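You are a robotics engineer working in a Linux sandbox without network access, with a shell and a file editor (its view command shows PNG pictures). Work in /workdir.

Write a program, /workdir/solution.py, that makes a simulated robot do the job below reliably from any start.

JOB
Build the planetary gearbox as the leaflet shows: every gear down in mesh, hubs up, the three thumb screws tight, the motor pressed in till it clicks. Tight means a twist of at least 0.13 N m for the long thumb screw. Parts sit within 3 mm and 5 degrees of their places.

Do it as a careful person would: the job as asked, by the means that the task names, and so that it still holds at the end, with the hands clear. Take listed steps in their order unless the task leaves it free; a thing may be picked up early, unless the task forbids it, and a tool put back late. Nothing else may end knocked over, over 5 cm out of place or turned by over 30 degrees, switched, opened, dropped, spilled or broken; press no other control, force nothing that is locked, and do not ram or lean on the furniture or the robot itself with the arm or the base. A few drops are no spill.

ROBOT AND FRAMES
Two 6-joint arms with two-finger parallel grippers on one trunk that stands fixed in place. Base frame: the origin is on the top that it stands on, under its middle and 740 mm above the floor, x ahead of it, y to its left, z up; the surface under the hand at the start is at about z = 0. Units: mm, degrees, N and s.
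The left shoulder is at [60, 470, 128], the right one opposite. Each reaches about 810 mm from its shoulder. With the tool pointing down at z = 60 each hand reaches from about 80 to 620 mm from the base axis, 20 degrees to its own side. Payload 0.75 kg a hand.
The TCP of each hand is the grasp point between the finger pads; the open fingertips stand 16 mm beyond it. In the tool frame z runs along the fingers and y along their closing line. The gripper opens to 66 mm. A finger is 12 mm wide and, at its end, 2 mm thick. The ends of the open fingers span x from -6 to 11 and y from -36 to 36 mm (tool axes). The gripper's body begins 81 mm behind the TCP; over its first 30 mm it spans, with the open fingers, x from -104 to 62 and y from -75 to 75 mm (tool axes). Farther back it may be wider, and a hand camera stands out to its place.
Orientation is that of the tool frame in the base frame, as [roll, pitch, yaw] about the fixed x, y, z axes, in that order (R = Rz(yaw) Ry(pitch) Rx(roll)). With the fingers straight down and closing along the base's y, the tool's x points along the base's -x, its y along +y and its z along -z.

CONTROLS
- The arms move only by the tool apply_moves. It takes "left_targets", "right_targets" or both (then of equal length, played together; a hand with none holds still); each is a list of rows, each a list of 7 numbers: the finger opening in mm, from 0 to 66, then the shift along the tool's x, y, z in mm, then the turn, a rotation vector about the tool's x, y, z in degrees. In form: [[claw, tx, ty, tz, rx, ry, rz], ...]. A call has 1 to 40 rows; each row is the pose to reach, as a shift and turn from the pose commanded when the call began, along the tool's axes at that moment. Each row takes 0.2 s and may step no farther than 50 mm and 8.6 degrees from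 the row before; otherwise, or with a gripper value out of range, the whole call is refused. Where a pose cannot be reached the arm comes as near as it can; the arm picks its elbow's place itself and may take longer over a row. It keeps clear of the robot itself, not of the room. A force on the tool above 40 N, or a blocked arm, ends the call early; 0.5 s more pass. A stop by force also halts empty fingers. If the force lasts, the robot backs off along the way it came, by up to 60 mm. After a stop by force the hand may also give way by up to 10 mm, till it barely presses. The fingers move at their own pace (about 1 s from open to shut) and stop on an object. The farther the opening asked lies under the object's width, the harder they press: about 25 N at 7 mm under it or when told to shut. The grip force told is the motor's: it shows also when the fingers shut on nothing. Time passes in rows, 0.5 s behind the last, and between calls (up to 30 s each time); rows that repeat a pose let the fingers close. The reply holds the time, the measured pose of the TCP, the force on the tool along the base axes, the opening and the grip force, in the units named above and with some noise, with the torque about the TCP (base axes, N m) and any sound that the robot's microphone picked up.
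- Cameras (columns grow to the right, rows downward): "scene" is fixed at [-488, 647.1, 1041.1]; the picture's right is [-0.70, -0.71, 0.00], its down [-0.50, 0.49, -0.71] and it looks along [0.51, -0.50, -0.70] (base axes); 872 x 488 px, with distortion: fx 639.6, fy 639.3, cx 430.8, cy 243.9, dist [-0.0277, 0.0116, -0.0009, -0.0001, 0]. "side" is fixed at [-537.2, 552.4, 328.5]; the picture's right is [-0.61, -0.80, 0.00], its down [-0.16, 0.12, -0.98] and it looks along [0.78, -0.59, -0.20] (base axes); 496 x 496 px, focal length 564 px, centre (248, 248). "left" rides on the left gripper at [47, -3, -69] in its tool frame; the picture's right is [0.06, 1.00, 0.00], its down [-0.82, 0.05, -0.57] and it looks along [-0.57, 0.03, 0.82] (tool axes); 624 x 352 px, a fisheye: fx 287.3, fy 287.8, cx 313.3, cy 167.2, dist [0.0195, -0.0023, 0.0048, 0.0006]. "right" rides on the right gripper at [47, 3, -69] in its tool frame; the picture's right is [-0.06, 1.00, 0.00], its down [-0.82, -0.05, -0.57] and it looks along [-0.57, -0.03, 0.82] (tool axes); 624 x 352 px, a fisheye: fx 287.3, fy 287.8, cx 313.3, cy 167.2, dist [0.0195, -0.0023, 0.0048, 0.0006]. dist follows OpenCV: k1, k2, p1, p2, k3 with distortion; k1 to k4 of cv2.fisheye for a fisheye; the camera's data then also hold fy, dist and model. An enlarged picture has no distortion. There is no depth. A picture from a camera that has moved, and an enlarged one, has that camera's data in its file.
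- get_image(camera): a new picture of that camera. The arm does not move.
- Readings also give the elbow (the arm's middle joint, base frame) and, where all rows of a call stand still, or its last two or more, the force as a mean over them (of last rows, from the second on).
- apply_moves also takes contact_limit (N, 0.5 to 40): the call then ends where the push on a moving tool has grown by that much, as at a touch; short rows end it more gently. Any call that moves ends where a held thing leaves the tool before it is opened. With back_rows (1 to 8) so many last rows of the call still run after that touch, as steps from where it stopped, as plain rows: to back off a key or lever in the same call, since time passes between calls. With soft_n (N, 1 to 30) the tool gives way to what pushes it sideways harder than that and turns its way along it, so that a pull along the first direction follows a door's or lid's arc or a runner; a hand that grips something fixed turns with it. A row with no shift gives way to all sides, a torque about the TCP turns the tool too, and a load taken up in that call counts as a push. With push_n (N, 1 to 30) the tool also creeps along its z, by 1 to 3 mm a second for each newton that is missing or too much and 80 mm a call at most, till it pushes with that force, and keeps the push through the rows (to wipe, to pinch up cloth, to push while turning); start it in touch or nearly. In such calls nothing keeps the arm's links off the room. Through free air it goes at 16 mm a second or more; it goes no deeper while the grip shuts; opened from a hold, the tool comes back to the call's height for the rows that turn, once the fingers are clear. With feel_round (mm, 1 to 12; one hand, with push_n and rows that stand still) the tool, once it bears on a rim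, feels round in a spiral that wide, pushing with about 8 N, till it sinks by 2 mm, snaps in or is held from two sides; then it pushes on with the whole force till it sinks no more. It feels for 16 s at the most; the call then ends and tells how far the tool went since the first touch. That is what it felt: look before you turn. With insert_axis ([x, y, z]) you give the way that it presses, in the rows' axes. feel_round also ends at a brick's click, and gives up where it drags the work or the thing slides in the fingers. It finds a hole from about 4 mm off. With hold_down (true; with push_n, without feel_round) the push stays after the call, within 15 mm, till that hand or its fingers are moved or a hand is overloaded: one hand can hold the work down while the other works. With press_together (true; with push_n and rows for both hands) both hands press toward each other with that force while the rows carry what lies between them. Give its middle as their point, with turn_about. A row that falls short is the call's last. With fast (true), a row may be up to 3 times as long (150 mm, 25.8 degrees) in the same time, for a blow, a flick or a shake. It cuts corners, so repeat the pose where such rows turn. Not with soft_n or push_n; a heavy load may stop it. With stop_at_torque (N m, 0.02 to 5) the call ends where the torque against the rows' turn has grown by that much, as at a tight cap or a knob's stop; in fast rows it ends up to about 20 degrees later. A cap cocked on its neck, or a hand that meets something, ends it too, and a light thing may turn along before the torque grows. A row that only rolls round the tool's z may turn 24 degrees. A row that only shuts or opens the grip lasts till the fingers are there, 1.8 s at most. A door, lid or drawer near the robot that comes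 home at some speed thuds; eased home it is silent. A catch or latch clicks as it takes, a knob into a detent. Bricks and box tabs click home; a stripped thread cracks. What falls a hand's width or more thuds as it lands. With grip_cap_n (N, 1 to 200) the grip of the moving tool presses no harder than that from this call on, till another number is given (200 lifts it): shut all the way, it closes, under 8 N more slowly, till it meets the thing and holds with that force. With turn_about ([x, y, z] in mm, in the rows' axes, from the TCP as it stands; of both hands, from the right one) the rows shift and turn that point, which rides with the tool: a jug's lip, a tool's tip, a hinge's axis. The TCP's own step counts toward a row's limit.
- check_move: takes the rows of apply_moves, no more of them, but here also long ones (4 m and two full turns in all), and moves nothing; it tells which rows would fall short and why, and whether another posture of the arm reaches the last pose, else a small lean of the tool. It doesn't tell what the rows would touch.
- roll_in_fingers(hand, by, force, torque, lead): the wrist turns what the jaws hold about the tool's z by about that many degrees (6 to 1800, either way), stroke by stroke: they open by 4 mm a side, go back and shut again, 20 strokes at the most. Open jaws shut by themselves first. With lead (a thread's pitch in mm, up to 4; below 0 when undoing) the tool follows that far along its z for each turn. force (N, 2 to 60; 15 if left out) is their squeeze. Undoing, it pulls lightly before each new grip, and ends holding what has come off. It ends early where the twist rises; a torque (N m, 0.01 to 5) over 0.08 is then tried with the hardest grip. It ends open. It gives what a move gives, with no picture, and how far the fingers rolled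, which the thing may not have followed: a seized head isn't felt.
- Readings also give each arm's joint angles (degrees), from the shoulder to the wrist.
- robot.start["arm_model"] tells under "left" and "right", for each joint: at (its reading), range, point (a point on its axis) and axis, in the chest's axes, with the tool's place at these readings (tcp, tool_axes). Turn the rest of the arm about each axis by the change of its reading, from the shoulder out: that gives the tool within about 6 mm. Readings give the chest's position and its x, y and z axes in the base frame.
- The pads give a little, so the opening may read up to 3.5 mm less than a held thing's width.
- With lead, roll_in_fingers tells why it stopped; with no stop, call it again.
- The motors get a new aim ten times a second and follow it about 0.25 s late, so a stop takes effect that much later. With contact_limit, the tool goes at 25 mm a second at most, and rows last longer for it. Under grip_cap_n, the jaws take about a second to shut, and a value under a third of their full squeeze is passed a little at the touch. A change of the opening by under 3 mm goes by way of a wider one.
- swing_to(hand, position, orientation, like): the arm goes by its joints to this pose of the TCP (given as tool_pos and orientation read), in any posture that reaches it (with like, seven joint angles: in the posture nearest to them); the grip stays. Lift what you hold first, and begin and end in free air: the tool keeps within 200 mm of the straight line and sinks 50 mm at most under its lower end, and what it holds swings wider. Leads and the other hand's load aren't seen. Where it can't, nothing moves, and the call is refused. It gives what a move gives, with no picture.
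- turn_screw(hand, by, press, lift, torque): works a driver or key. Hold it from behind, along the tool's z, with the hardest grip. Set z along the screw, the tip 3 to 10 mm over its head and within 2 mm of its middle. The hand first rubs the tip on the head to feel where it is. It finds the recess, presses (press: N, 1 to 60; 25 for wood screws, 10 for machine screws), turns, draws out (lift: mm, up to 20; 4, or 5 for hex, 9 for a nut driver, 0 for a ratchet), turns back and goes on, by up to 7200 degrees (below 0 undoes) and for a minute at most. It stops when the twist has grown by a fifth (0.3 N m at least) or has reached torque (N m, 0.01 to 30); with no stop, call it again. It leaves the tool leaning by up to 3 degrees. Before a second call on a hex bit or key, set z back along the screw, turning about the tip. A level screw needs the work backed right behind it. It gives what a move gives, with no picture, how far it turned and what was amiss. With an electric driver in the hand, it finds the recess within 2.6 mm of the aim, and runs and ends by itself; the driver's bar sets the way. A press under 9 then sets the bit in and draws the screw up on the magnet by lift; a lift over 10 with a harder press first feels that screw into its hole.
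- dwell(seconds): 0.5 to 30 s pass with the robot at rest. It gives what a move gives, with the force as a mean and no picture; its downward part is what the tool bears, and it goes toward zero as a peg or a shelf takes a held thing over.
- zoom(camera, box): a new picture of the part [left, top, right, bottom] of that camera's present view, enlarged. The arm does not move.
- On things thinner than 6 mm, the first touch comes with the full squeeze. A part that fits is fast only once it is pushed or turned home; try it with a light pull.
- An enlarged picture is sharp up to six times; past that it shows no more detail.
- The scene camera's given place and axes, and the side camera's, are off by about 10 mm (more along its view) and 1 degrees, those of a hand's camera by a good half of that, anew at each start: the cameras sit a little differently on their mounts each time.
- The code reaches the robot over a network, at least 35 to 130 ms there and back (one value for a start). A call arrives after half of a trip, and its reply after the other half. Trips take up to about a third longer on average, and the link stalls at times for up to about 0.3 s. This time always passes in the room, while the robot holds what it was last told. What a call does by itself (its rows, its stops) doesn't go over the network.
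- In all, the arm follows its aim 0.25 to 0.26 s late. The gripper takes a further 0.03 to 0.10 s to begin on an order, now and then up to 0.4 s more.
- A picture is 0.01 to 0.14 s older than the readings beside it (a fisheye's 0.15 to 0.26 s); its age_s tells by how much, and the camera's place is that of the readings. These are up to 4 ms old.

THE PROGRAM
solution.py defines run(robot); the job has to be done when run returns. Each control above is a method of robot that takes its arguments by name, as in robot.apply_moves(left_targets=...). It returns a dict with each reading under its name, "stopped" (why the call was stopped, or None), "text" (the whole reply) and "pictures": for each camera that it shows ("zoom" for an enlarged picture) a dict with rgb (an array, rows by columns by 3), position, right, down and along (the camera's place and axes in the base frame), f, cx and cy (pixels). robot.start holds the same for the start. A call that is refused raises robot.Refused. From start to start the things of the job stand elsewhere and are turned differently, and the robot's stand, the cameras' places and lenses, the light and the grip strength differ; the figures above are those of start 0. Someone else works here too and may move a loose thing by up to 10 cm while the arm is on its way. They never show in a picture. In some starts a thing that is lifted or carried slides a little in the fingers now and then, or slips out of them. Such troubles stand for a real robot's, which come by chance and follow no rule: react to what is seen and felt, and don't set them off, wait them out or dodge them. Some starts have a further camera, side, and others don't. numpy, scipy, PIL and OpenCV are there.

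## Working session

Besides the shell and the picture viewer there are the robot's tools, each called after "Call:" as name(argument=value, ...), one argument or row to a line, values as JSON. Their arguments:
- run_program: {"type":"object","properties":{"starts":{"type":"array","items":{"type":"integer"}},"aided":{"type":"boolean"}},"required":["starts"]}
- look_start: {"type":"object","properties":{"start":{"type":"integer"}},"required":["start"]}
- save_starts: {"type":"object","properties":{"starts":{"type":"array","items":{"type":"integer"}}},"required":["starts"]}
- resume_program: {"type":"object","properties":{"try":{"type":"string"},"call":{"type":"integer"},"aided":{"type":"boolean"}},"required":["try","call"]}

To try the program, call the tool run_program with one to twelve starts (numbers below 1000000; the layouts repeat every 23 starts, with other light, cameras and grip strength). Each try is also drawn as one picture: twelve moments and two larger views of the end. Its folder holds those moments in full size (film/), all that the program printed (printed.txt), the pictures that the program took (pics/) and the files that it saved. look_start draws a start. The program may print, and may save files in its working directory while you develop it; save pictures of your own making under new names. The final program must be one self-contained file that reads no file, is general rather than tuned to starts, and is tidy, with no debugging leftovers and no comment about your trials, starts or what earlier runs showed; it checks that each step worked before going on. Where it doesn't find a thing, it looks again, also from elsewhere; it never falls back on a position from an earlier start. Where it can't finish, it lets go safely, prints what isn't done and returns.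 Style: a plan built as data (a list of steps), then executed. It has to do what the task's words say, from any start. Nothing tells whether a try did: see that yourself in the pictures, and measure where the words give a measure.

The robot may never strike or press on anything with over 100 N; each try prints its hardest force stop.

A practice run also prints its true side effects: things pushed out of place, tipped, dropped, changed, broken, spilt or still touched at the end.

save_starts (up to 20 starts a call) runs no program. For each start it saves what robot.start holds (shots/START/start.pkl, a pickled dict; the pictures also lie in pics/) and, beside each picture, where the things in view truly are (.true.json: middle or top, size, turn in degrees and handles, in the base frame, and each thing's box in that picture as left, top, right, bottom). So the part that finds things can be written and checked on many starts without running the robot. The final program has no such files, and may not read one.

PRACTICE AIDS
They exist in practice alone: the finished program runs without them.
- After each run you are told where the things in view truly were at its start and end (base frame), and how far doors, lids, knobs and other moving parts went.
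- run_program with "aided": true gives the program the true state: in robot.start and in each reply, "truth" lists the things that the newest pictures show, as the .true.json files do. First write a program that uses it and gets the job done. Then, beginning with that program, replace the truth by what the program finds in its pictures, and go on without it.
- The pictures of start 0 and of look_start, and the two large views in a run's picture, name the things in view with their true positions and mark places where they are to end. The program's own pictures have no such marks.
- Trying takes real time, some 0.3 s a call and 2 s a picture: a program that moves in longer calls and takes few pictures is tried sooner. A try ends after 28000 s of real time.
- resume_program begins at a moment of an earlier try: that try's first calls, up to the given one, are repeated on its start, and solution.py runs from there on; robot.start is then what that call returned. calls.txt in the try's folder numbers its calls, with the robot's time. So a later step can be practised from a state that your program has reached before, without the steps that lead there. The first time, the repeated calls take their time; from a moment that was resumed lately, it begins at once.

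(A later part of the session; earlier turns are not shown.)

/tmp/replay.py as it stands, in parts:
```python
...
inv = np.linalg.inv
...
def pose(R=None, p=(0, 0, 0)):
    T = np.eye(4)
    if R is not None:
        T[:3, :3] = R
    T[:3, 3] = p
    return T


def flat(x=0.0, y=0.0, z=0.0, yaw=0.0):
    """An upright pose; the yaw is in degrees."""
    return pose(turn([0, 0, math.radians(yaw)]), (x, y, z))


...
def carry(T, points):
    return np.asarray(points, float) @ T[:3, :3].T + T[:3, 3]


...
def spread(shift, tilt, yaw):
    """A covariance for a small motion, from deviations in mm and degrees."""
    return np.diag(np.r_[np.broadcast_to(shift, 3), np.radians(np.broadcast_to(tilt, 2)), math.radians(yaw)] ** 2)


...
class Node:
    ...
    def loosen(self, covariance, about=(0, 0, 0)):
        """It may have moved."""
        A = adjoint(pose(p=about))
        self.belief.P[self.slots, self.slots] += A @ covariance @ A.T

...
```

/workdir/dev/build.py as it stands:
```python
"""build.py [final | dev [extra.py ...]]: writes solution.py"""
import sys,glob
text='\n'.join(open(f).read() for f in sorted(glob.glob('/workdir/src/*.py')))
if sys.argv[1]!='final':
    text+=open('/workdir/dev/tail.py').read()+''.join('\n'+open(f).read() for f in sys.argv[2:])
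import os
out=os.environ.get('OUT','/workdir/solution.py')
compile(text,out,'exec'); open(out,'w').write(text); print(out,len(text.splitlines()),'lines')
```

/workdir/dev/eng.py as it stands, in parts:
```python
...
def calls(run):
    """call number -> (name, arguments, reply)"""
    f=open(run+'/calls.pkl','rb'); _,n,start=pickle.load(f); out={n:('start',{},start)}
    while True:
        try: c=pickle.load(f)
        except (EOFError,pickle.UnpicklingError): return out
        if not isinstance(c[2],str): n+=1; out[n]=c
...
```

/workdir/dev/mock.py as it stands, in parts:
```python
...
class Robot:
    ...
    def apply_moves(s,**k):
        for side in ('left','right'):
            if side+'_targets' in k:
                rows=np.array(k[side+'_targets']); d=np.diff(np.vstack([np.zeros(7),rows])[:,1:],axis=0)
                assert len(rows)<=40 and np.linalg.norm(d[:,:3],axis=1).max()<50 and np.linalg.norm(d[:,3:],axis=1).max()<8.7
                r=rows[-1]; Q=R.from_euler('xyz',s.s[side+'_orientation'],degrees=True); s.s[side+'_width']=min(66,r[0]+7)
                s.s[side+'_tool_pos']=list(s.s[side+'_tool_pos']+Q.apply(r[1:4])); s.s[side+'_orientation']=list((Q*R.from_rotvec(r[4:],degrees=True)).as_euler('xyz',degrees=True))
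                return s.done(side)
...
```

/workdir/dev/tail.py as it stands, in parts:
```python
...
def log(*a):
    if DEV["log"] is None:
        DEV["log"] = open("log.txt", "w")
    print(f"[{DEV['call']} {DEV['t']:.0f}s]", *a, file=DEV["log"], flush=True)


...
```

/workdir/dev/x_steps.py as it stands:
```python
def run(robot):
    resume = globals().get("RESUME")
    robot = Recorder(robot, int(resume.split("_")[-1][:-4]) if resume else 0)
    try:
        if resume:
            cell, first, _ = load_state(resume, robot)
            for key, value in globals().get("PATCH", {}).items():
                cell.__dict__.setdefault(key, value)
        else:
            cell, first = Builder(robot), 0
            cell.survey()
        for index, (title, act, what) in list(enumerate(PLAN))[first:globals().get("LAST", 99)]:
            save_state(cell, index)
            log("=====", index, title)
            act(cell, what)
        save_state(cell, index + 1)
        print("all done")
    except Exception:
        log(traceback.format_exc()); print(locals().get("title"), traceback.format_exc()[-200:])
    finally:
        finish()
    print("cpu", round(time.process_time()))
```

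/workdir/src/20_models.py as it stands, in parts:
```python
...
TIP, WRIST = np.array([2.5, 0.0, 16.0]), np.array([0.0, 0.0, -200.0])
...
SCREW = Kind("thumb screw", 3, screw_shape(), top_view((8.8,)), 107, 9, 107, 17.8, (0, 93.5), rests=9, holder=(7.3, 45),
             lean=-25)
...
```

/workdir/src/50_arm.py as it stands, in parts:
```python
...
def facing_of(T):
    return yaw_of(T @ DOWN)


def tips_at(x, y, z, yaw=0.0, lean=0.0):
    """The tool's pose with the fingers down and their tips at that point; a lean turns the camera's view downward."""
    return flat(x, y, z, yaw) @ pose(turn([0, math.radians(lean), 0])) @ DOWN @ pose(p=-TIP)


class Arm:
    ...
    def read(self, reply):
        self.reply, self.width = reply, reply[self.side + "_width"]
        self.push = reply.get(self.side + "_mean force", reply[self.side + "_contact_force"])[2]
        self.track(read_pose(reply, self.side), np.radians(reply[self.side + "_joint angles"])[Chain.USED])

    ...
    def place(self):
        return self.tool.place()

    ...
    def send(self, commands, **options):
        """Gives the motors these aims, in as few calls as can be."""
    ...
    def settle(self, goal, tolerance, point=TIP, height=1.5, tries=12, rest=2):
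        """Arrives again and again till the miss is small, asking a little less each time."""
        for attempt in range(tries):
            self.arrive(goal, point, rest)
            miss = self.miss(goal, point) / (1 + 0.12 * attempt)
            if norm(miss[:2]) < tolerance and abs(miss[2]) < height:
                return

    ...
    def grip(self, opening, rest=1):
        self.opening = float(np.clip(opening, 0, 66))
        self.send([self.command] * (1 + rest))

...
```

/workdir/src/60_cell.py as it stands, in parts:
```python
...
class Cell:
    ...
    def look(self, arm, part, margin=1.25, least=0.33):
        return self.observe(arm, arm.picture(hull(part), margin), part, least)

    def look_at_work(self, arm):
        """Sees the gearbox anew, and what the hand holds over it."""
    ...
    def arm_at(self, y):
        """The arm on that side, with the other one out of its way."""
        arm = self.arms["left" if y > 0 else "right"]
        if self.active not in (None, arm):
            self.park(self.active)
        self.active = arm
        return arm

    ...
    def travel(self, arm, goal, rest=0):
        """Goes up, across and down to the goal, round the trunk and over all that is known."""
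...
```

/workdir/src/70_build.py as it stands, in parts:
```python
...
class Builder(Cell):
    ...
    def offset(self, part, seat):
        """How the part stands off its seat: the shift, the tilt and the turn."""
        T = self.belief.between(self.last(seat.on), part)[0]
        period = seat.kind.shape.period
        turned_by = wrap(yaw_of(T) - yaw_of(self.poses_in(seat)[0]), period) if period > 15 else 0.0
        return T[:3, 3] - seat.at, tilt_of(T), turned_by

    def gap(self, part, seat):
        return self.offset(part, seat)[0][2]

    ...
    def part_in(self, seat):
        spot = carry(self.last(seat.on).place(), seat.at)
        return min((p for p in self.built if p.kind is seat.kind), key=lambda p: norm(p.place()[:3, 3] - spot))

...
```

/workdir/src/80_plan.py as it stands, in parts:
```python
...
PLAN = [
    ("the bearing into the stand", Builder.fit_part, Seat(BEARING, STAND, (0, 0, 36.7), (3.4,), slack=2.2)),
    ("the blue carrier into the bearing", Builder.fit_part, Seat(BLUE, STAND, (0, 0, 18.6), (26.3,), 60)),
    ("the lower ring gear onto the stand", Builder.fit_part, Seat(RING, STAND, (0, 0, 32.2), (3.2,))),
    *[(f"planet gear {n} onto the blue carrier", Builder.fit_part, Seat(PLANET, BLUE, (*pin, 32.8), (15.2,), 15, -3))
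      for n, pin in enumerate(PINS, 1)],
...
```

```bash
cd /workdir; grep -v "fit ring\|fit stand\|arrive" runs/019_start1/log.txt | sed 's/^[a-z ]*\(left\|right\|chest\)[_ ]\(tool_pos\|orientation\|joint angles\|elbow\|position\|axes\|grip_force\|joints allow\).*//' | grep -v '^$\|^left_\|^right_\|^chest' | cut -c1-330 | head -170
```

```text
[467 0s] ===== 15 thumb screw 3 through the lid
[468 830s]   travel right to [  70. -335.  195.] yaw 40 miss [ 1.13  0.03 -1.21]
[469 830s]       fit thumb screw: 0.39 n161 paint 1.0 d [ 1.46 -0.24  0.64] [-0.22 -0.74  0.53] chi 1.3 f503 0.1s
[470 830s]       fit thumb screw: 0.68 n156 paint 1.0 d [2.36 0.25 0.4 ] [ 0.08 -1.26 -0.04] chi 2.1 f1632 0.1s
[473 836s]   travel right to [  71.85 -347.47  138.99] yaw -30 miss [ 0.84  1.47 -0.26]
[474 836s]       fit thumb screw: 0.42 n219 paint 1.0 d [-0.27  0.61 -1.05] [-0.    1.08  0.26] chi 2.8 f842 0.1s
[474 836s]   resight [  75.28 -347.22    9.5 ] yaw 0.7 tilt [-0.23 -1.1 ]
[477 841s]       fit thumb screw: 0.43 n219 paint 1.0 d [-0.68 -0.02 -0.24] [-0.01  0.24 -0.11] chi 0.8 f763 0.1s
[477 841s]   resight [  74.8  -347.24    9.36] yaw 0.6 tilt [-0.24 -0.92]
[479 844s]   grip (8.8,) width 16.6 force 19.9 tips [  75.03 -347.    103.31] F [0.09 0.12 3.19]
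[481 847s]       fit thumb screw: 0.55 n275 paint 1.0 d [-2.41  1.18  0.42] [ 0.22  1.39 -0.03] chi 1.6 f781 0.1s
[481 847s]   inspect width 16.6 tips in part [ 1.8  -0.91 93.69] [-44.61  -0.72 -99.72] yaw 30.2 tilt [12.47 22.21]
[482 853s]   travel right to [133.74 -31.58 219.56] yaw 13 miss [-0.84 -0.8   2.11]
[483 853s]       fit thumb screw: 0.56 n276 paint 1.0 d [-0.21  0.06  0.16] [-0.07 -0.01  0.05] chi 0.6 f761 0.0s
[483 853s]   inspect width 16.6 tips in part [ 1.96 -1.04 93.61] [-44.7   -0.77 -99.59] yaw 30.2 tilt [12.43 22.19]
[484 853s]       fit lid: 0.63 n806 paint 1.0 d [0.65 0.67 0.02] [ 0.14 -0.19  0.04] chi 1.2 f875 0.2s
[490 866s]   offset thumb screw [-0.63 -0.31 88.18] tilt 0.3 turn 0.0
[491 868s]   sink 9.6 tips [133.95 -31.37 203.94] F [0.11 0.84 2.04]
[491 868s]   offset thumb screw [-0.56 -0.16 79.11] tilt 0.3 turn 0.0
[492 871s]   sink 32.1 tips [134.09 -31.51 172.79] F [-0.19  0.25  1.72]
[492 871s]   offset thumb screw [-0.16 -0.06 47.96] tilt 0.1 turn 0.0
[493 874s]   sink 26.0 tips [134.58 -31.64 145.14] F [-0.04  1.21  2.12]
[493 874s]   offset thumb screw [ 0.64 -0.03 20.3 ] tilt 0.1 turn 0.0
[494 877s]   sink 22.8 tips [134.12 -31.7  124.09] F [-0.28  0.09  3.53]
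[494 877s]   offset thumb screw [ 0.54  0.25 -0.76] tilt 0.3 turn 0.0
[495 878s]   sink 1.7 tips [134.16 -31.62 124.09] F [-1.04 -2.21  6.44]
[495 878s]   offset thumb screw [ 0.76  0.25 -0.76] tilt 0.4 turn 0.0
[496 878s]       fit thumb screw: 0.48 n125 paint 1.0 d [-0.95  0.63  0.08] [ 0.29  0.43 -0.16] chi 1.0 f761 0.0s
[496 878s]   inspect width 16.6 tips in part [ 2.16 -1.15 93.62] [-45.65  -0.72 -99.11] yaw 30.1 tilt [12.65 22.65]
[497 878s]       fit lid: 0.56 n315 paint 1.0 d [ 0.3   0.13 -0.37] [ 0.01 -0.1  -0.03] chi 1.1 f599 0.0s
[497 878s]   offset thumb screw [ 0.48  0.31 -0.83] tilt 0.2 turn 0.0
[498 881s]   grip (23.8,) width 23.7 force 0.0 tips [134.6  -31.55 124.54] F [ 0.33 -0.6  -0.36]
[500 883s]       fit lid: 0.56 n638 paint 1.0 d [0.32 0.43 0.08] [ 0.15 -0.15  0.13] chi 1.1 f686 0.1s
[501 883s]       fit thumb screw: 0.36 n174 paint 1.0 d [-0.45 -1.15 -0.07] [-0.68  0.16 -0.57] chi 1.6 f786 0.2s
[501 883s]   offset thumb screw [ 0.94 -0.71 -0.86] tilt 0.5 turn 0.0
[501 883s] ===== 16 thumb screw 1 tight
[502 887s]   travel right to [207.63  -0.31 159.46] yaw -20 miss [ 1.05 -0.48  0.09]
[503 887s]       fit lid: 0.73 n693 paint 1.0 d [-0.22 -0.   -0.32] [ 0.   -0.   -0.03] chi 0.8 f399 0.1s
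[505 890s]       fit thumb screw: 0.61 n173 paint 1.0 d [-0.4   1.35 -0.16] [ 0.59 -0.16  0.78] chi 1.9 f1314 0.3s
[505 890s]   offset thumb screw [ 0.45 -0.77 -0.74] tilt 0.2 turn 0.0
[509 956s]    * roll_in_fingers {'fingers rolled': 420.0, 'strokes': 6}
[509 956s]   roll tips [207.72   0.79 131.48] t: 956.0
fingers rolled: 420.0
strokes: 6
[510 956s]       fit thumb screw: 0.54 n173 paint 1.0 d [ 0.84  0.58 -1.24] [ 0.18 -0.13 -6.65] chi 1.3 f1171 0.4s
[510 956s]   offset thumb screw [ 0.53 -0.5  -1.97] tilt 0.2 turn 0.0
[511 1016s]    * roll_in_fingers {'stopped': 'the grip shut on nothing', 'fingers rolled': 360.0, 'strokes': 3}
[511 1016s]   roll tips [198.68  -3.63 119.24] t: 1015.8
fingers rolled: 360.0
strokes: 3
stopped: the grip shut on nothing
[512 1016s]       fit thumb screw: 0.50 n157 paint 1.0 d [-0.49 -3.48 -0.76] [-0.03 -0.01 -2.38] chi 3.9 f1078 0.4s
[512 1016s]   offset thumb screw [ 0.95 -1.49 -2.92] tilt 0.3 turn 0.0
[513 1018s]    * roll_in_fingers {'stopped': 'the jaws are shut, and hold nothing'}
[513 1018s]   roll tips [198.11  -2.29 119.41] t: 1018.5
fingers rolled: 0.0
strokes: 0
stopped: the jaws are shut, and hold nothing
[514 1018s]       fit thumb screw: 0.50 n158 paint 1.0 d [ 0.02 -0.36  0.21] [-0.09 -0.   -0.33] chi 0.7 f1107 0.4s
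[514 1018s]   offset thumb screw [ 1.04 -1.62 -2.76] tilt 0.2 turn 0.0
[517 1027s]   travel right to [207.63  -2.95 157.33] yaw -20 miss [-0.24 -0.36  0.72]
[518 1027s]       fit lid: 0.73 n695 paint 1.0 d [ 1.02 -2.01 -0.24] [-0.25 -0.12 -1.24] chi 5.2 f395 0.1s
[519 1027s]       fit thumb screw: 0.62 n171 paint 1.0 d [0.34 1.56 0.45] [-0.26  0.02  1.34] chi 2.8 f1543 0.4s
[519 1027s]   offset thumb screw [ 0.71 -0.42 -2.46] tilt 0.2 turn 0.0
[519 1027s] ===== 17 thumb screw 2 tight
[520 1033s]   travel right to [ 200. -320.  205.] yaw 0 miss [ 0.29 -2.28 -1.24]
[521 1038s]   travel left to [141.73  48.75 159.68] yaw 20 miss [-0.36  0.01 -1.26]
[522 1038s]       fit lid: 0.68 n621 paint 1.0 d [ 1.01 -0.59 -0.32] [-0.08 -0.13 -0.7 ] chi 2.6 f565 0.1s
[524 1041s]       fit thumb screw: 0.61 n171 paint 1.0 d [-0.16 -0.13 -0.13] [ 0.35 -0.11  0.29] chi 1.1 f1217 0.4s
[524 1041s]   offset thumb screw [ 1.15 -0.22 -0.78] tilt 0.3 turn 0.0
[530 1114s]    * roll_in_fingers {'fingers rolled': 970.0, 'strokes': 6}
[530 1114s]   roll tips [146.74  47.64 127.03] t: 1113.9
fingers rolled: 970.0
strokes: 6
[531 1114s]       fit thumb screw: 0.50 n172 paint 1.0 d [-0.21 -0.3  -2.65] [ 0.06 -0.04  6.44] chi 1.4 f1029 0.4s
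[531 1114s]   offset thumb screw [ 1.23 -0.29 -3.33] tilt 0.2 turn 0.0
[532 1181s]    * roll_in_fingers {'fingers rolled': 540.0, 'strokes': 4}
[532 1181s]   roll tips [143.88  49.86 123.58] t: 1181.3
fingers rolled: 540.0
strokes: 4
[533 1181s]       fit thumb screw: 0.53 n172 paint 1.0 d [-0.41 -0.25 -1.5 ] [-0.07  0.11  4.76] chi 1.0 f1036 0.5s
[533 1181s]   offset thumb screw [ 1.27 -0.43 -4.81] tilt 0.3 turn 0.0
[534 1239s]    * roll_in_fingers {'stopped': 'the grip shut on nothing', 'fingers rolled': 93.0, 'strokes': 2}
[534 1239s]   roll tips [183.39  55.72 125.9 ] t: 1238.7
fingers rolled: 93.0
strokes: 2
stopped: the grip shut on nothing
[535 1239s]       fit thumb screw: 0.00 n0 paint 1.0 d [0. 0. 0.] [ 0. -0. -0.] chi 0.0 f978 0.1s
[538 1248s]   travel left to [143.14  48.19 155.44] yaw 20 miss [0.65 1.55 0.87]
[539 1248s]       fit lid: 0.66 n742 paint 1.0 d [-0.29  0.31 -0.28] [-0.02 -0.21 -1.19] chi 3.7 f548 0.1s
[540 1248s]       fit thumb screw: 0.57 n130 paint 1.0 d [ 0.89  0.82 -0.15] [-0.04  0.18  2.15] chi 1.8 f1470 0.7s
[540 1248s]   offset thumb screw [ 0.5   0.33 -4.9 ] tilt 0.3 turn 0.0
[540 1248s] ===== 18 thumb screw 3 tight
[541 1254s]   travel left to [200. 320. 205.] yaw 0 miss [-0.27  1.35 -0.57]
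[542 1259s]   travel right to [130.48 -31.62 158.97] yaw -20 miss [ 1.1  -2.28 -1.67]
[543 1259s]       fit lid: 0.62 n517 paint 1.0 d [0.07 0.36 0.04] [-0.06 -0.06 -1.07] chi 3.3 f659 0.1s
[545 1262s]       fit thumb screw: 0.58 n171 paint 1.0 d [0.53 1.65 0.21] [ 0.15 -0.3   0.27] chi 2.0 f1309 0.6s
[545 1262s]   offset thumb screw [ 0.56  0.1  -0.84] tilt 0.4 turn 0.0
[547 1337s]    * roll_in_fingers {'fingers rolled': 471.0, 'strokes': 5}
[547 1337s]   roll tips [128.66 -30.2  127.37] t: 1337.4
fingers rolled: 471.0
strokes: 5
[548 1337s]       fit thumb screw: 0.54 n172 paint 1.0 d [ 0.46  1.5  -1.07] [ 0.43 -0.45  8.11] chi 2.1 f1120 0.4s
[548 1337s]   offset thumb screw [ 0.37  0.49 -1.91] tilt 0.4 turn 0.0
[549 1400s]    * roll_in_fingers {'fingers rolled': 361.0, 'strokes': 4}
[549 1400s]   roll tips [130.46 -30.29 129.84] t: 1400.1
fingers rolled: 361.0
strokes: 4
[550 1400s]       fit thumb screw: 0.54 n173 paint 1.0 d [ 0.38  0.04 -0.89] [ 0.08 -0.16  3.24] chi 0.8 f1138 0.4s
[550 1400s]   offset thumb screw [ 0.45  0.59 -2.78] tilt 0.4 turn 0.0
[551 1477s]    * roll_in_fingers {'fingers rolled': 710.0, 'strokes': 5}
[551 1477s]   roll tips [129.99 -28.28 130.61] t: 1476.7
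fingers rolled: 710.0
strokes: 5
[552 1477s]       fit thumb screw: 0.17 n173 paint 1.0 d [-2.7   0.14  2.2 ] [ 0.26 -0.68 -3.06] chi 5.1 f1149 0.4s
[555 1482s]   travel right to [129.02 -31.56 157.18] yaw -20 miss [-1.14  0.25  0.67]
[556 1482s]       fit lid: 0.09 n651 paint 1.0 d [-0.98 -0.66 -0.32] [-0.15  0.13  0.32] chi 1.8 f678 0.1s
[557 1482s]       fit thumb screw: 0.06 n171 paint 1.0 d [-1.54  1.13 -2.09] [-0.   -0.88  0.44] chi 3.1 f1554 0.6s
[557 1482s] ===== 19 the motor into the lid
[560 1488s]   travel right to [ 251.03 -279.4    95.36] yaw 0 miss [0.47 0.6  1.44]
[561 1488s]       fit motor: 0.62 n381 paint 1.0 d [-1.    0.24  0.84] [ 0.14  0.26 -0.04] chi 1.2 f1020 0.2s
[561 1488s]   resight [ 250.57 -279.26   34.44] yaw 0.4 tilt [-0.03 -0.2 ]
[563 1491s]       fit motor: 0.64 n381 paint 1.0 d [-0.37 -0.1   0.21] [-0.    0.02 -0.01] chi 0.5 f891 0.2s
[563 1491s]   resight [ 250.28 -279.35   34.57] yaw 0.4 tilt [-0.03 -0.2 ]
[565 1495s]   grip (33,) width 41.7 force 19.5 tips [ 250.97 -279.56   61.9 ] F [-0.14 -0.63  5.16]
[566 1497s]    * apply_moves {'stopped': 'stopped in row 9 (right hand): the held thing left the tool; the commanded pose is now the measured one', 'stopped in row 9 (right hand)': 'the held thing left the tool; the commanded pose is now the measured one'}
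[566 1497s] Traceback (most recent call last):
  File "solution.py", line 1597, in run
    act(cell, what)
    ~~~^^^^^^^^^^^^
  File "solution.py", line 1366, in fit_part
    arm = self.pick(self.find(seat.kind), seat)
  File "solution.py", line 1308, in pick
    arm.move(raised(arm.place(), draw + 12), rest=4, step=8)
    ~~~~~~~~^^^^^^^^^^^^^^^^^^^^^^^^^^^^^^^^^^^^^^^^^^^^^^^^
  File "solution.py", line 906, in move
    self.follow(between(self.place(), goal, step), rest)
    ~~~~~~~~~~~^^^^^^^^^^^^^^^^^^^^^^^^^^^^^^^^^^^^^^^^^
  File "solution.py", line 903, in follow
    self.send(commands + commands[-1:] * rest)
    ~~~~~~~~~^^^^^^^^^^^^^^^^^^^^^^^^^^^^^^^^^
  File "solution.py", line 892, in send
    raise Trouble(f"the {self.side} arm did not get through: {fault}")
<run_path>.Trouble: the right arm did not get through: stopped in row 9 (right hand): the held thing left the tool; the commanded pose is now the measured one
```

```bash
cd /workdir; cat > /tmp/a1.py <<'EOF'
exec(open('/workdir/dev/eng.py').read())
C=calls('runs/019_start1')
for c in (508,509,511,513,529,530,532,534,546,547,549,551,565,566):
    name,k,r=C[c]; s='left' if 520<c<540 else 'right'
    print(c,name,r['t'],r[s+'_tool_pos'],r[s+'_orientation'],r[s+'_joint angles'],r[s+'_contact_force'],r[s+'_torque'],r[s+'_width'])
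    print('      ',[l for l in r['text'].split('\n') if not l.startswith(('left_','right_','chest','t:'))])
EOF
python3 /tmp/a1.py; sed -n '505,513p' runs/019_start1/calls.txt | cut -c1-200; ls -la --time-style=full-iso runs/019_start1/ | cut -c30-; ls -la --time-style=full-iso runs/018_start1/ | cut -c30-
```

```text
508 apply_moves 896.2 [213.3, -3.0, 141.8] [180.0, 1.9, 158.3] [72.6, 27.9, 0.0, 66.7, -1.9, 85.6, 94.4] [1.4, 1.2, 1.4] [-0.12, 0.14, 0.0] 27.8
       ["right joints allow a turn about the tool's z of: [80.0, -270.0]"]
509 roll_in_fingers 956.0 [212.0, -2.8, 143.5] [178.5, 1.6, 100.2] [72.8, 28.2, 0.0, 65.8, -2.1, 86.6, 152.7] [-1.6, -3.6, -0.8] [0.16, -0.03, -0.01] 46.6
       ['fingers rolled: 420.0', 'strokes: 6']
511 roll_in_fingers 1015.8 [202.2, -2.4, 131.1] [-179.2, -1.4, -80.1] [73.6, 28.1, 0.0, 68.4, -1.3, 84.5, -26.1] [-2.7, -0.5, -2.8] [0.05, 0.09, -0.01] 37.0
       ['fingers rolled: 360.0', 'strokes: 3', 'stopped: the grip shut on nothing']
513 roll_in_fingers 1018.5 [202.2, -2.5, 131.2] [-179.3, -1.3, -80.2] [73.6, 28.1, 0.0, 68.3, -1.2, 84.5, -26.1] [-2.9, -1.9, -2.6] [0.07, 0.05, -0.12] 37.0
       ['fingers rolled: 0.0', 'strokes: 0', 'stopped: the jaws are shut, and hold nothing']
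529 apply_moves 1051.7 [143.0, 41.7, 145.3] [-178.1, -1.0, -160.8] [78.7, 14.9, 0.0, 86.2, 0.8, 76.8, 97.7] [-0.3, -0.1, 2.5] [0.14, -0.03, 0.0] 28.1
       ["left joints allow a turn about the tool's z of: [270.0, -70.0]"]
530 roll_in_fingers 1113.9 [141.9, 41.4, 141.6] [178.8, -0.6, -48.6] [78.8, 15.6, 0.0, 85.8, 0.7, 77.4, -150.0] [0.3, -2.1, -0.8] [-0.15, 0.03, 0.03] 47.5
       ['fingers rolled: 970.0', 'strokes: 6']
532 roll_in_fingers 1181.3 [139.3, 43.7, 138.1] [178.9, -0.6, -54.8] [79.1, 15.3, 0.0, 87.0, 0.8, 76.6, -156.0] [1.4, -5.6, 0.1] [0.2, 0.05, -0.01] 66.0
       ['fingers rolled: 540.0', 'strokes: 4']
534 roll_in_fingers 1238.7 [179.2, 45.7, 140.5] [179.5, 1.5, 41.9] [73.8, 16.6, 0.0, 84.6, 1.2, 77.7, -64.6] [-0.4, 0.0, -0.8] [0.0, 0.02, 0.02] 0.0
       ['fingers rolled: 93.0', 'strokes: 2', 'stopped: the grip shut on nothing']
546 apply_moves 1265.1 [135.2, -31.8, 142.5] [179.7, 2.2, 157.6] [81.2, 18.1, 0.0, 82.0, -2.2, 80.1, 103.9] [0.1, 1.7, 1.9] [-0.17, 0.06, -0.04] 28.1
       ["right joints allow a turn about the tool's z of: [70.0, -280.0]"]
547 roll_in_fingers 1337.4 [133.4, -32.9, 139.2] [178.6, 2.0, 108.6] [81.4, 18.6, 0.0, 82.0, -2.2, 80.5, 153.2] [-0.9, -2.5, 1.3] [-0.07, 0.02, -0.06] 65.8
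       ['fingers rolled: 471.0', 'strokes: 5']
549 roll_in_fingers 1400.1 [134.8, -32.4, 141.7] [178.3, 2.4, 105.2] [81.4, 18.8, 0.0, 81.1, -2.5, 81.6, 156.6] [-0.2, -3.3, -0.6] [0.02, 0.04, 0.0] 66.0
       ['fingers rolled: 361.0', 'strokes: 4']
551 roll_in_fingers 1476.7 [134.9, -30.4, 142.4] [179.1, 2.5, 113.9] [81.2, 19.3, 0.0, 80.2, -2.0, 82.1, 147.6] [0.2, -1.0, 0.7] [0.16, 0.0, -0.01] 66.0
       ['fingers rolled: 710.0', 'strokes: 5']
565 apply_moves 1494.7 [255.3, -283.2, 76.4] [-178.7, 1.3, 179.3] [45.1, -8.5, 0.0, 130.1, -2.1, 58.4, 46.9] [-0.3, -1.1, 5.2] [-0.17, 0.15, -0.03] 41.7
       ["right joints allow a turn about the tool's z of: [120.0, -220.0]"]
566 apply_moves 1497.2 [255.3, -283.5, 111.3] [-178.6, 1.4, 179.3] [45.1, -11.9, 0.0, 126.1, -2.1, 65.9, 46.7] [2.3, 2.1, 0.0] [-0.06, 0.09, -0.01] 33.0
       ["right joints allow a turn about the tool's z of: [120.0, -220.0]", 'stopped in row 9 (right hand): the held thing left the tool; the commanded pose is now the measured one']
505 889.9 s zoom
506 892.3 s apply_moves
507 894.3 s apply_moves
508 896.2 s apply_moves
509 956.0 s roll_in_fingers
510 956.0 s zoom
511 1015.8 s roll_in_fingers
512 1015.9 s zoom
513 1018.5 s roll_in_fingers

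 4096 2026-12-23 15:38:56.231650736 +0000 .
 4096 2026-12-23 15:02:13.055073175 +0000 ..
59967 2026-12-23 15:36:55.083646308 +0000 calls.pkl
12037 1970-01-01 00:00:00.000000000 +0000 calls.txt
 4096 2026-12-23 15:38:56.215650735 +0000 film
77700 1970-01-01 00:00:00.000000000 +0000 film.png
22293 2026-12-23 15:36:55.087646308 +0000 log.txt
 4096 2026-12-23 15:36:41.282902532 +0000 pics
  231 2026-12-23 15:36:55.099646308 +0000 printed.txt
76846 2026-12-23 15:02:13.064128090 +0000 solution.py
03398 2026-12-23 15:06:26.318786555 +0000 state_15_467.pkl
21629 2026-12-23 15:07:47.889454493 +0000 state_16_501.pkl
21624 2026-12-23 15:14:39.739657202 +0000 state_17_519.pkl
21644 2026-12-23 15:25:57.131622260 +0000 state_18_540.pkl
21639 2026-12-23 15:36:19.439403504 +0000 state_19_557.pkl
04342 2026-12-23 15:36:55.099646308 +0000 views.pkl

 4096 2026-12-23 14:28:43.010999709 +0000 .
 4096 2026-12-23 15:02:13.055073175 +0000 ..
50239 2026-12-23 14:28:11.477305888 +0000 calls.pkl
10851 1970-01-01 00:00:00.000000000 +0000 calls.txt
 4096 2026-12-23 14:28:42.990999709 +0000 film
66214 1970-01-01 00:00:00.000000000 +0000 film.png
15361 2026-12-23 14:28:11.478998557 +0000 log.txt
 4096 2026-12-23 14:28:09.819550067 +0000 pics
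  238 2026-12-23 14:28:11.485227748 +0000 printed.txt
75249 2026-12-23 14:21:49.473827147 +0000 solution.py
03089 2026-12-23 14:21:52.142984692 +0000 state_13_401.pkl
03236 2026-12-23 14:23:51.960321637 +0000 state_14_435.pkl
03301 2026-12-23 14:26:20.462994499 +0000 state_15_467.pkl
16439 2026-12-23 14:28:11.485227748 +0000 views.pkl
```

View /workdir/runs/019_start1/film.png

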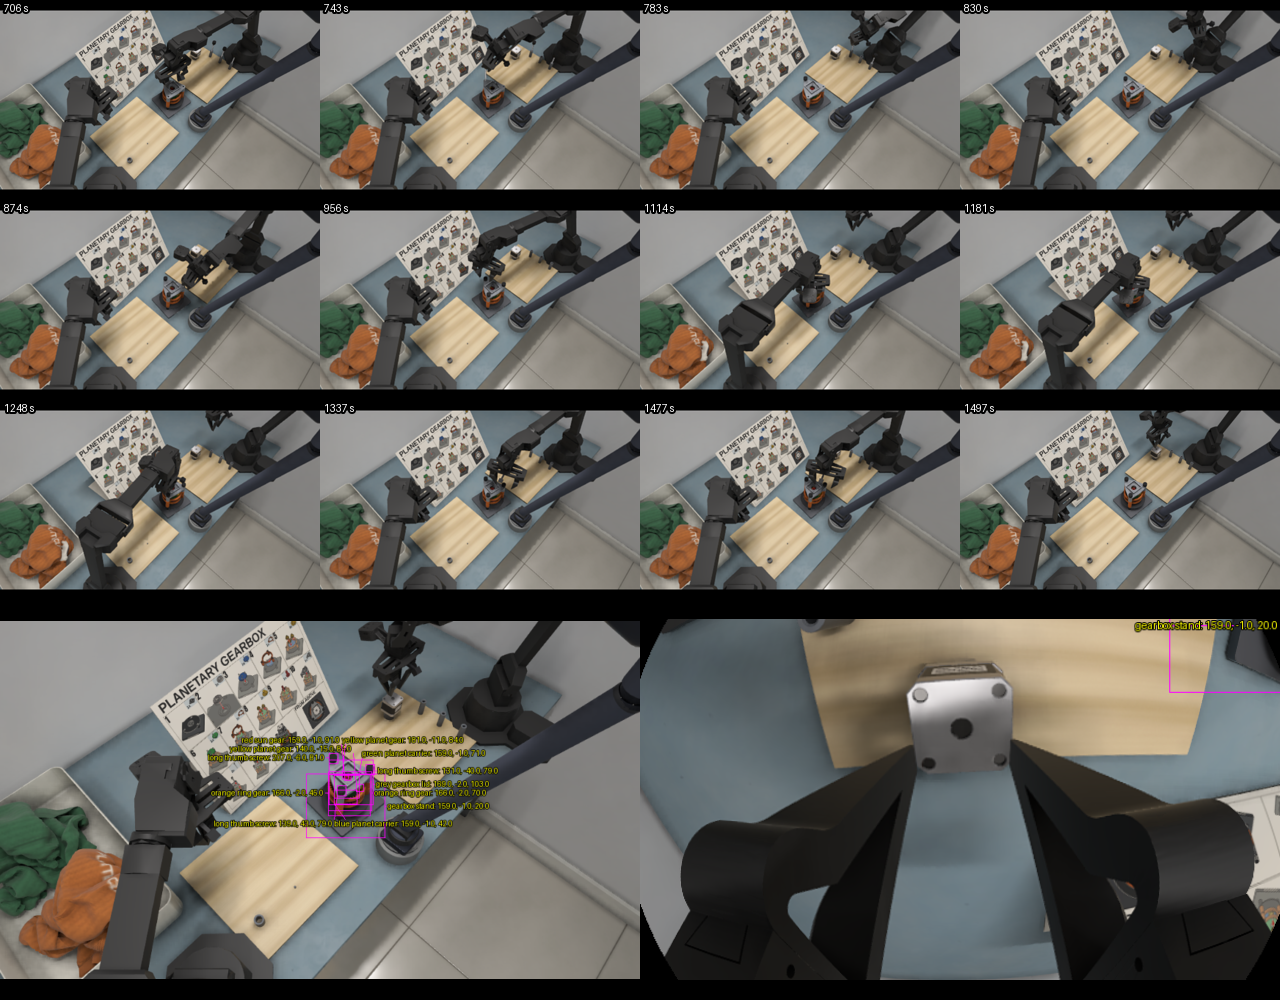

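```bash
cd /workdir; for r in 012_start1 012_start7 011_start1; do ls -l --time-style=+%T runs/$r/solution.py runs/$r/state* runs/$r/film.png runs/$r/log.txt | awk '{print $6,$7}' | sed 's/runs.*\///' | sort | tr '\n' ' '; echo; done; grep "=====" runs/012_start1/log.txt | cut -c1-40 | tr '\n' ' '; nproc; uptime
```

```text
00:00:00 film.png 12:24:02 solution.py 12:26:46 state_00_64.pkl 12:27:34 state_01_89.pkl 12:28:38 state_02_113.pkl 12:29:55 state_03_140.pkl 12:31:10 state_04_167.pkl 12:32:24 state_05_194.pkl 12:34:11 state_06_222.pkl 12:35:28 state_07_245.pkl 12:36:52 state_08_270.pkl 12:38:32 state_09_298.pkl 12:40:06 state_10_323.pkl 12:41:20 state_11_347.pkl 12:43:04 state_12_373.pkl 12:44:26 log.txt 12:44:26 state_13_401.pkl 
00:00:00 film.png 12:24:17 solution.py 12:26:53 state_00_60.pkl 12:27:43 state_01_84.pkl 12:28:47 state_02_112.pkl 12:29:41 state_03_132.pkl 12:30:22 log.txt 
00:00:00 film.png 12:07:57 solution.py 12:11:53 log.txt 12:11:53 state_01_59.pkl 
[64 121s] ===== 0 the bearing into the s [89 161s] ===== 1 the blue carrier into  [113 204s] ===== 2 the lower ring gear o [140 250s] ===== 3 planet gear 1 onto th [167 297s] ===== 4 planet gear 2 onto th [194 342s] ===== 5 planet gear 3 onto th [222 390s] ===== 6 the green carrier bet [245 431s] ===== 7 the upper ring gear o [270 475s] ===== 8 planet gear 4 onto th [298 526s] ===== 9 planet gear 5 onto th [323 568s] ===== 10 planet gear 6 onto t [347 608s] ===== 11 the sun gear between [373 654s] ===== 12 the lid onto the rin 2
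 15:39:54 up  6:44,  0 users,  load average: 0.22, 0.08, 0.02
```

```bash
cd /workdir; cat > /tmp/x_tight.py <<'EOF'
def spin(self, degrees, step=23.0, rest=0, **options):
    n = math.ceil(abs(degrees) / step)
    angles = [degrees * k / n for k in range(1, n + 1)] + [degrees] * rest
    self.read(self.robot.apply_moves(**{self.side + "_targets": [[self.opening, 0, 0, 0, 0, 0, a] for a in angles]}, **options))
    stopped = self.reply["stopped"]
    if stopped:
        self.command = self.reading
    else:
        self.command = self.command @ flat(yaw=degrees)
    r = self.reply; s = self.side
    log(f"  spin {degrees:.0f} q {np.degrees(self.chain.q)} axis {carry(self.place(), (0, 0, 16))} F {r[s + '_contact_force']} T {r[s + '_torque']} w {self.width} g {r[s + '_grip_force']}",
        [l for l in r['text'].split('\n') if not l.startswith(('left_tool', 'right_tool', 'chest', 't:')) and not any(k in l for k in ('orientation', 'joint', 'elbow', 'width', 'grip_force', 'contact_force', '_torque:'))])
    return stopped
Arm.spin = spin


def tighten(self, seat):
    screw = self.part_in(seat)
    arm = self.arm_at(screw.place()[1, 3])
    wide = arm.opening = SCREW.width + 7

    def hold(height, facing=None):
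        facing = facing_of(arm.place()) if facing is None else facing
        return tips_at(*carry(screw.place(), (0, 0, SCREW.height + height)), facing) @ pose(p=(TIP[0] - 0.3, 0, 0))

    def see():
        screw.loosen(spread((0.5, 0.5, 0.7), 0.3, 20))
        self.look(arm, screw)
        self.offset(screw, seat)
        log("     head in tool", carry(inv(arm.place()) @ screw.place(), (0, 0, 107)))

    self.travel(arm, hold(15, -30 * arm.sign), rest=4)
    self.look_at_work(arm)
    see()
    arm.settle(hold(-7.5), 0.5, height=0.7, tries=8)
    see()
    for stroke in range(7):
        arm.spin(-160 - math.degrees(arm.chain.q[5]), rest=1)
        see()
        arm.opening = 8.0
        arm.send([arm.command] * 2, grip_cap_n=12)
        arm.send([arm.command @ pose(p=(0, 0, 1.5))])
        stopped = arm.spin(320, rest=0, stop_at_torque=0.08)
        see()
        arm.opening = wide
        arm.send([arm.command, arm.command @ pose(p=(0, 0, -1.0))])
        if stopped or self.gap(screw, seat) < -4.6:
            break
    arm.spin(-60 - math.degrees(arm.chain.q[5]), rest=1)
    self.look_at_work(arm)
    see()
    arm.settle(hold(-5), 0.5, height=0.7, tries=8)
    arm.spin(10, step=5, rest=3)
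    arm.opening = 0.0
    arm.send([arm.command] * 2, grip_cap_n=200)
    arm.send([arm.command @ pose(p=(0, 0, 2))])
    for _ in range(14):
        if arm.spin(8, step=4, rest=2) or abs(arm.reply[arm.side + "_torque"][2]) > 0.32:
            break
    see()
    arm.grip(wide)
    arm.spin(-5, rest=3)
    self.travel(arm, hold(20), rest=4)
    self.look_at_work(arm)
    see()
    arm.spin(60 - math.degrees(arm.chain.q[5]), rest=1)
PLAN[16:19] = [(t, tighten, s) for t, _, s in PLAN[16:19]]
RESUME="/workdir/runs/019_start1/state_16_501.pkl"; LAST=17
EOF
python3 dev/build.py dev dev/x_steps.py /tmp/x_tight.py
```

```text
/workdir/solution.py 1673 lines
```

Call:
resume_program(
  try="019_start1",
  call=501,
)

```text
start 1: the program ran to its end; ended at 992 s after 74 calls; force stops 0; side effects: none; picture: runs/020_start1/film.png
truly, at the start (base frame, mm): gearbox stand middle [164.0, 3.0, 20.0], turned -99.0 degrees; wide ball bearing middle [75.0, 140.0, 13.0], turned -90.0 degrees; blue planet carrier middle [95.0, 330.0, 33.0], turned -90.0 degrees; green planet carrier middle [95.0, 230.0, 29.0], turned -90.0 degrees; orange ring gear middle [230.0, 308.0, 23.0], turned -90.0 degrees; yellow planet gear middle [123.0, -132.0, 18.0], turned -90.0 degrees; yellow planet gear middle [123.0, -192.0, 18.0], turned -83.0 degrees; yellow planet gear middle [123.0, -252.0, 18.0], turned -76.0 degrees; orange ring gear middle [230.0, 172.0, 23.0], turned -90.0 degrees; yellow planet gear middle [63.0, -132.0, 18.0], turned -90.0 degrees; yellow planet gear middle [63.0, -192.0, 18.0], turned -83.0 degrees; yellow planet gear middle [63.0, -252.0, 18.0], turned -76.0 degrees; red sun gear middle [137.0, 140.0, 24.0], turned -90.0 degrees; grey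 gearbox lid middle [237.0, -168.0, 32.0], turned -90.0 degrees; long thumb screw middle [195.0, -348.0, 63.0], turned -90.0 degrees; long thumb screw middle [133.0, -348.0, 63.0], turned -90.0 degrees
truly, at the end (base frame, mm): gearbox stand middle [164.0, 3.0, 20.0], turned -99.0 degrees; blue planet carrier middle [164.0, 2.0, 42.0], turned -43.0 degrees; green planet carrier middle [164.0, 2.0, 71.0], turned -57.0 degrees; orange ring gear middle [170.0, 2.0, 70.0], turned -99.0 degrees; yellow planet gear middle [157.0, 25.0, 59.0], turned -89.0 degrees; yellow planet gear middle [187.0, -3.0, 59.0], turned -90.0 degrees; yellow planet gear middle [144.0, -10.0, 84.0], turned -64.0 degrees; orange ring gear middle [170.0, 2.0, 45.0], turned -99.0 degrees; yellow planet gear middle [147.0, -15.0, 59.0], turned -91.0 degrees; yellow planet gear middle [163.0, 26.0, 84.0], turned -91.0 degrees; yellow planet gear middle [185.0, -8.0, 84.0], turned -62.0 degrees; red sun gear middle [164.0, 2.0, 91.0], turned -83.0 degrees; grey gearbox lid middle [174.0, 2.0, 103.0], turned -99.0 degrees; long thumb screw middle [146.0, 48.0, 83.0], turned -21.0 degrees; long thumb screw middle [211.0, -5.0, 79.0], turned -82.0 degrees; long thumb screw middle [134.0, -34.0, 83.0], turned -47.0 degrees
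all done
cpu 8
```

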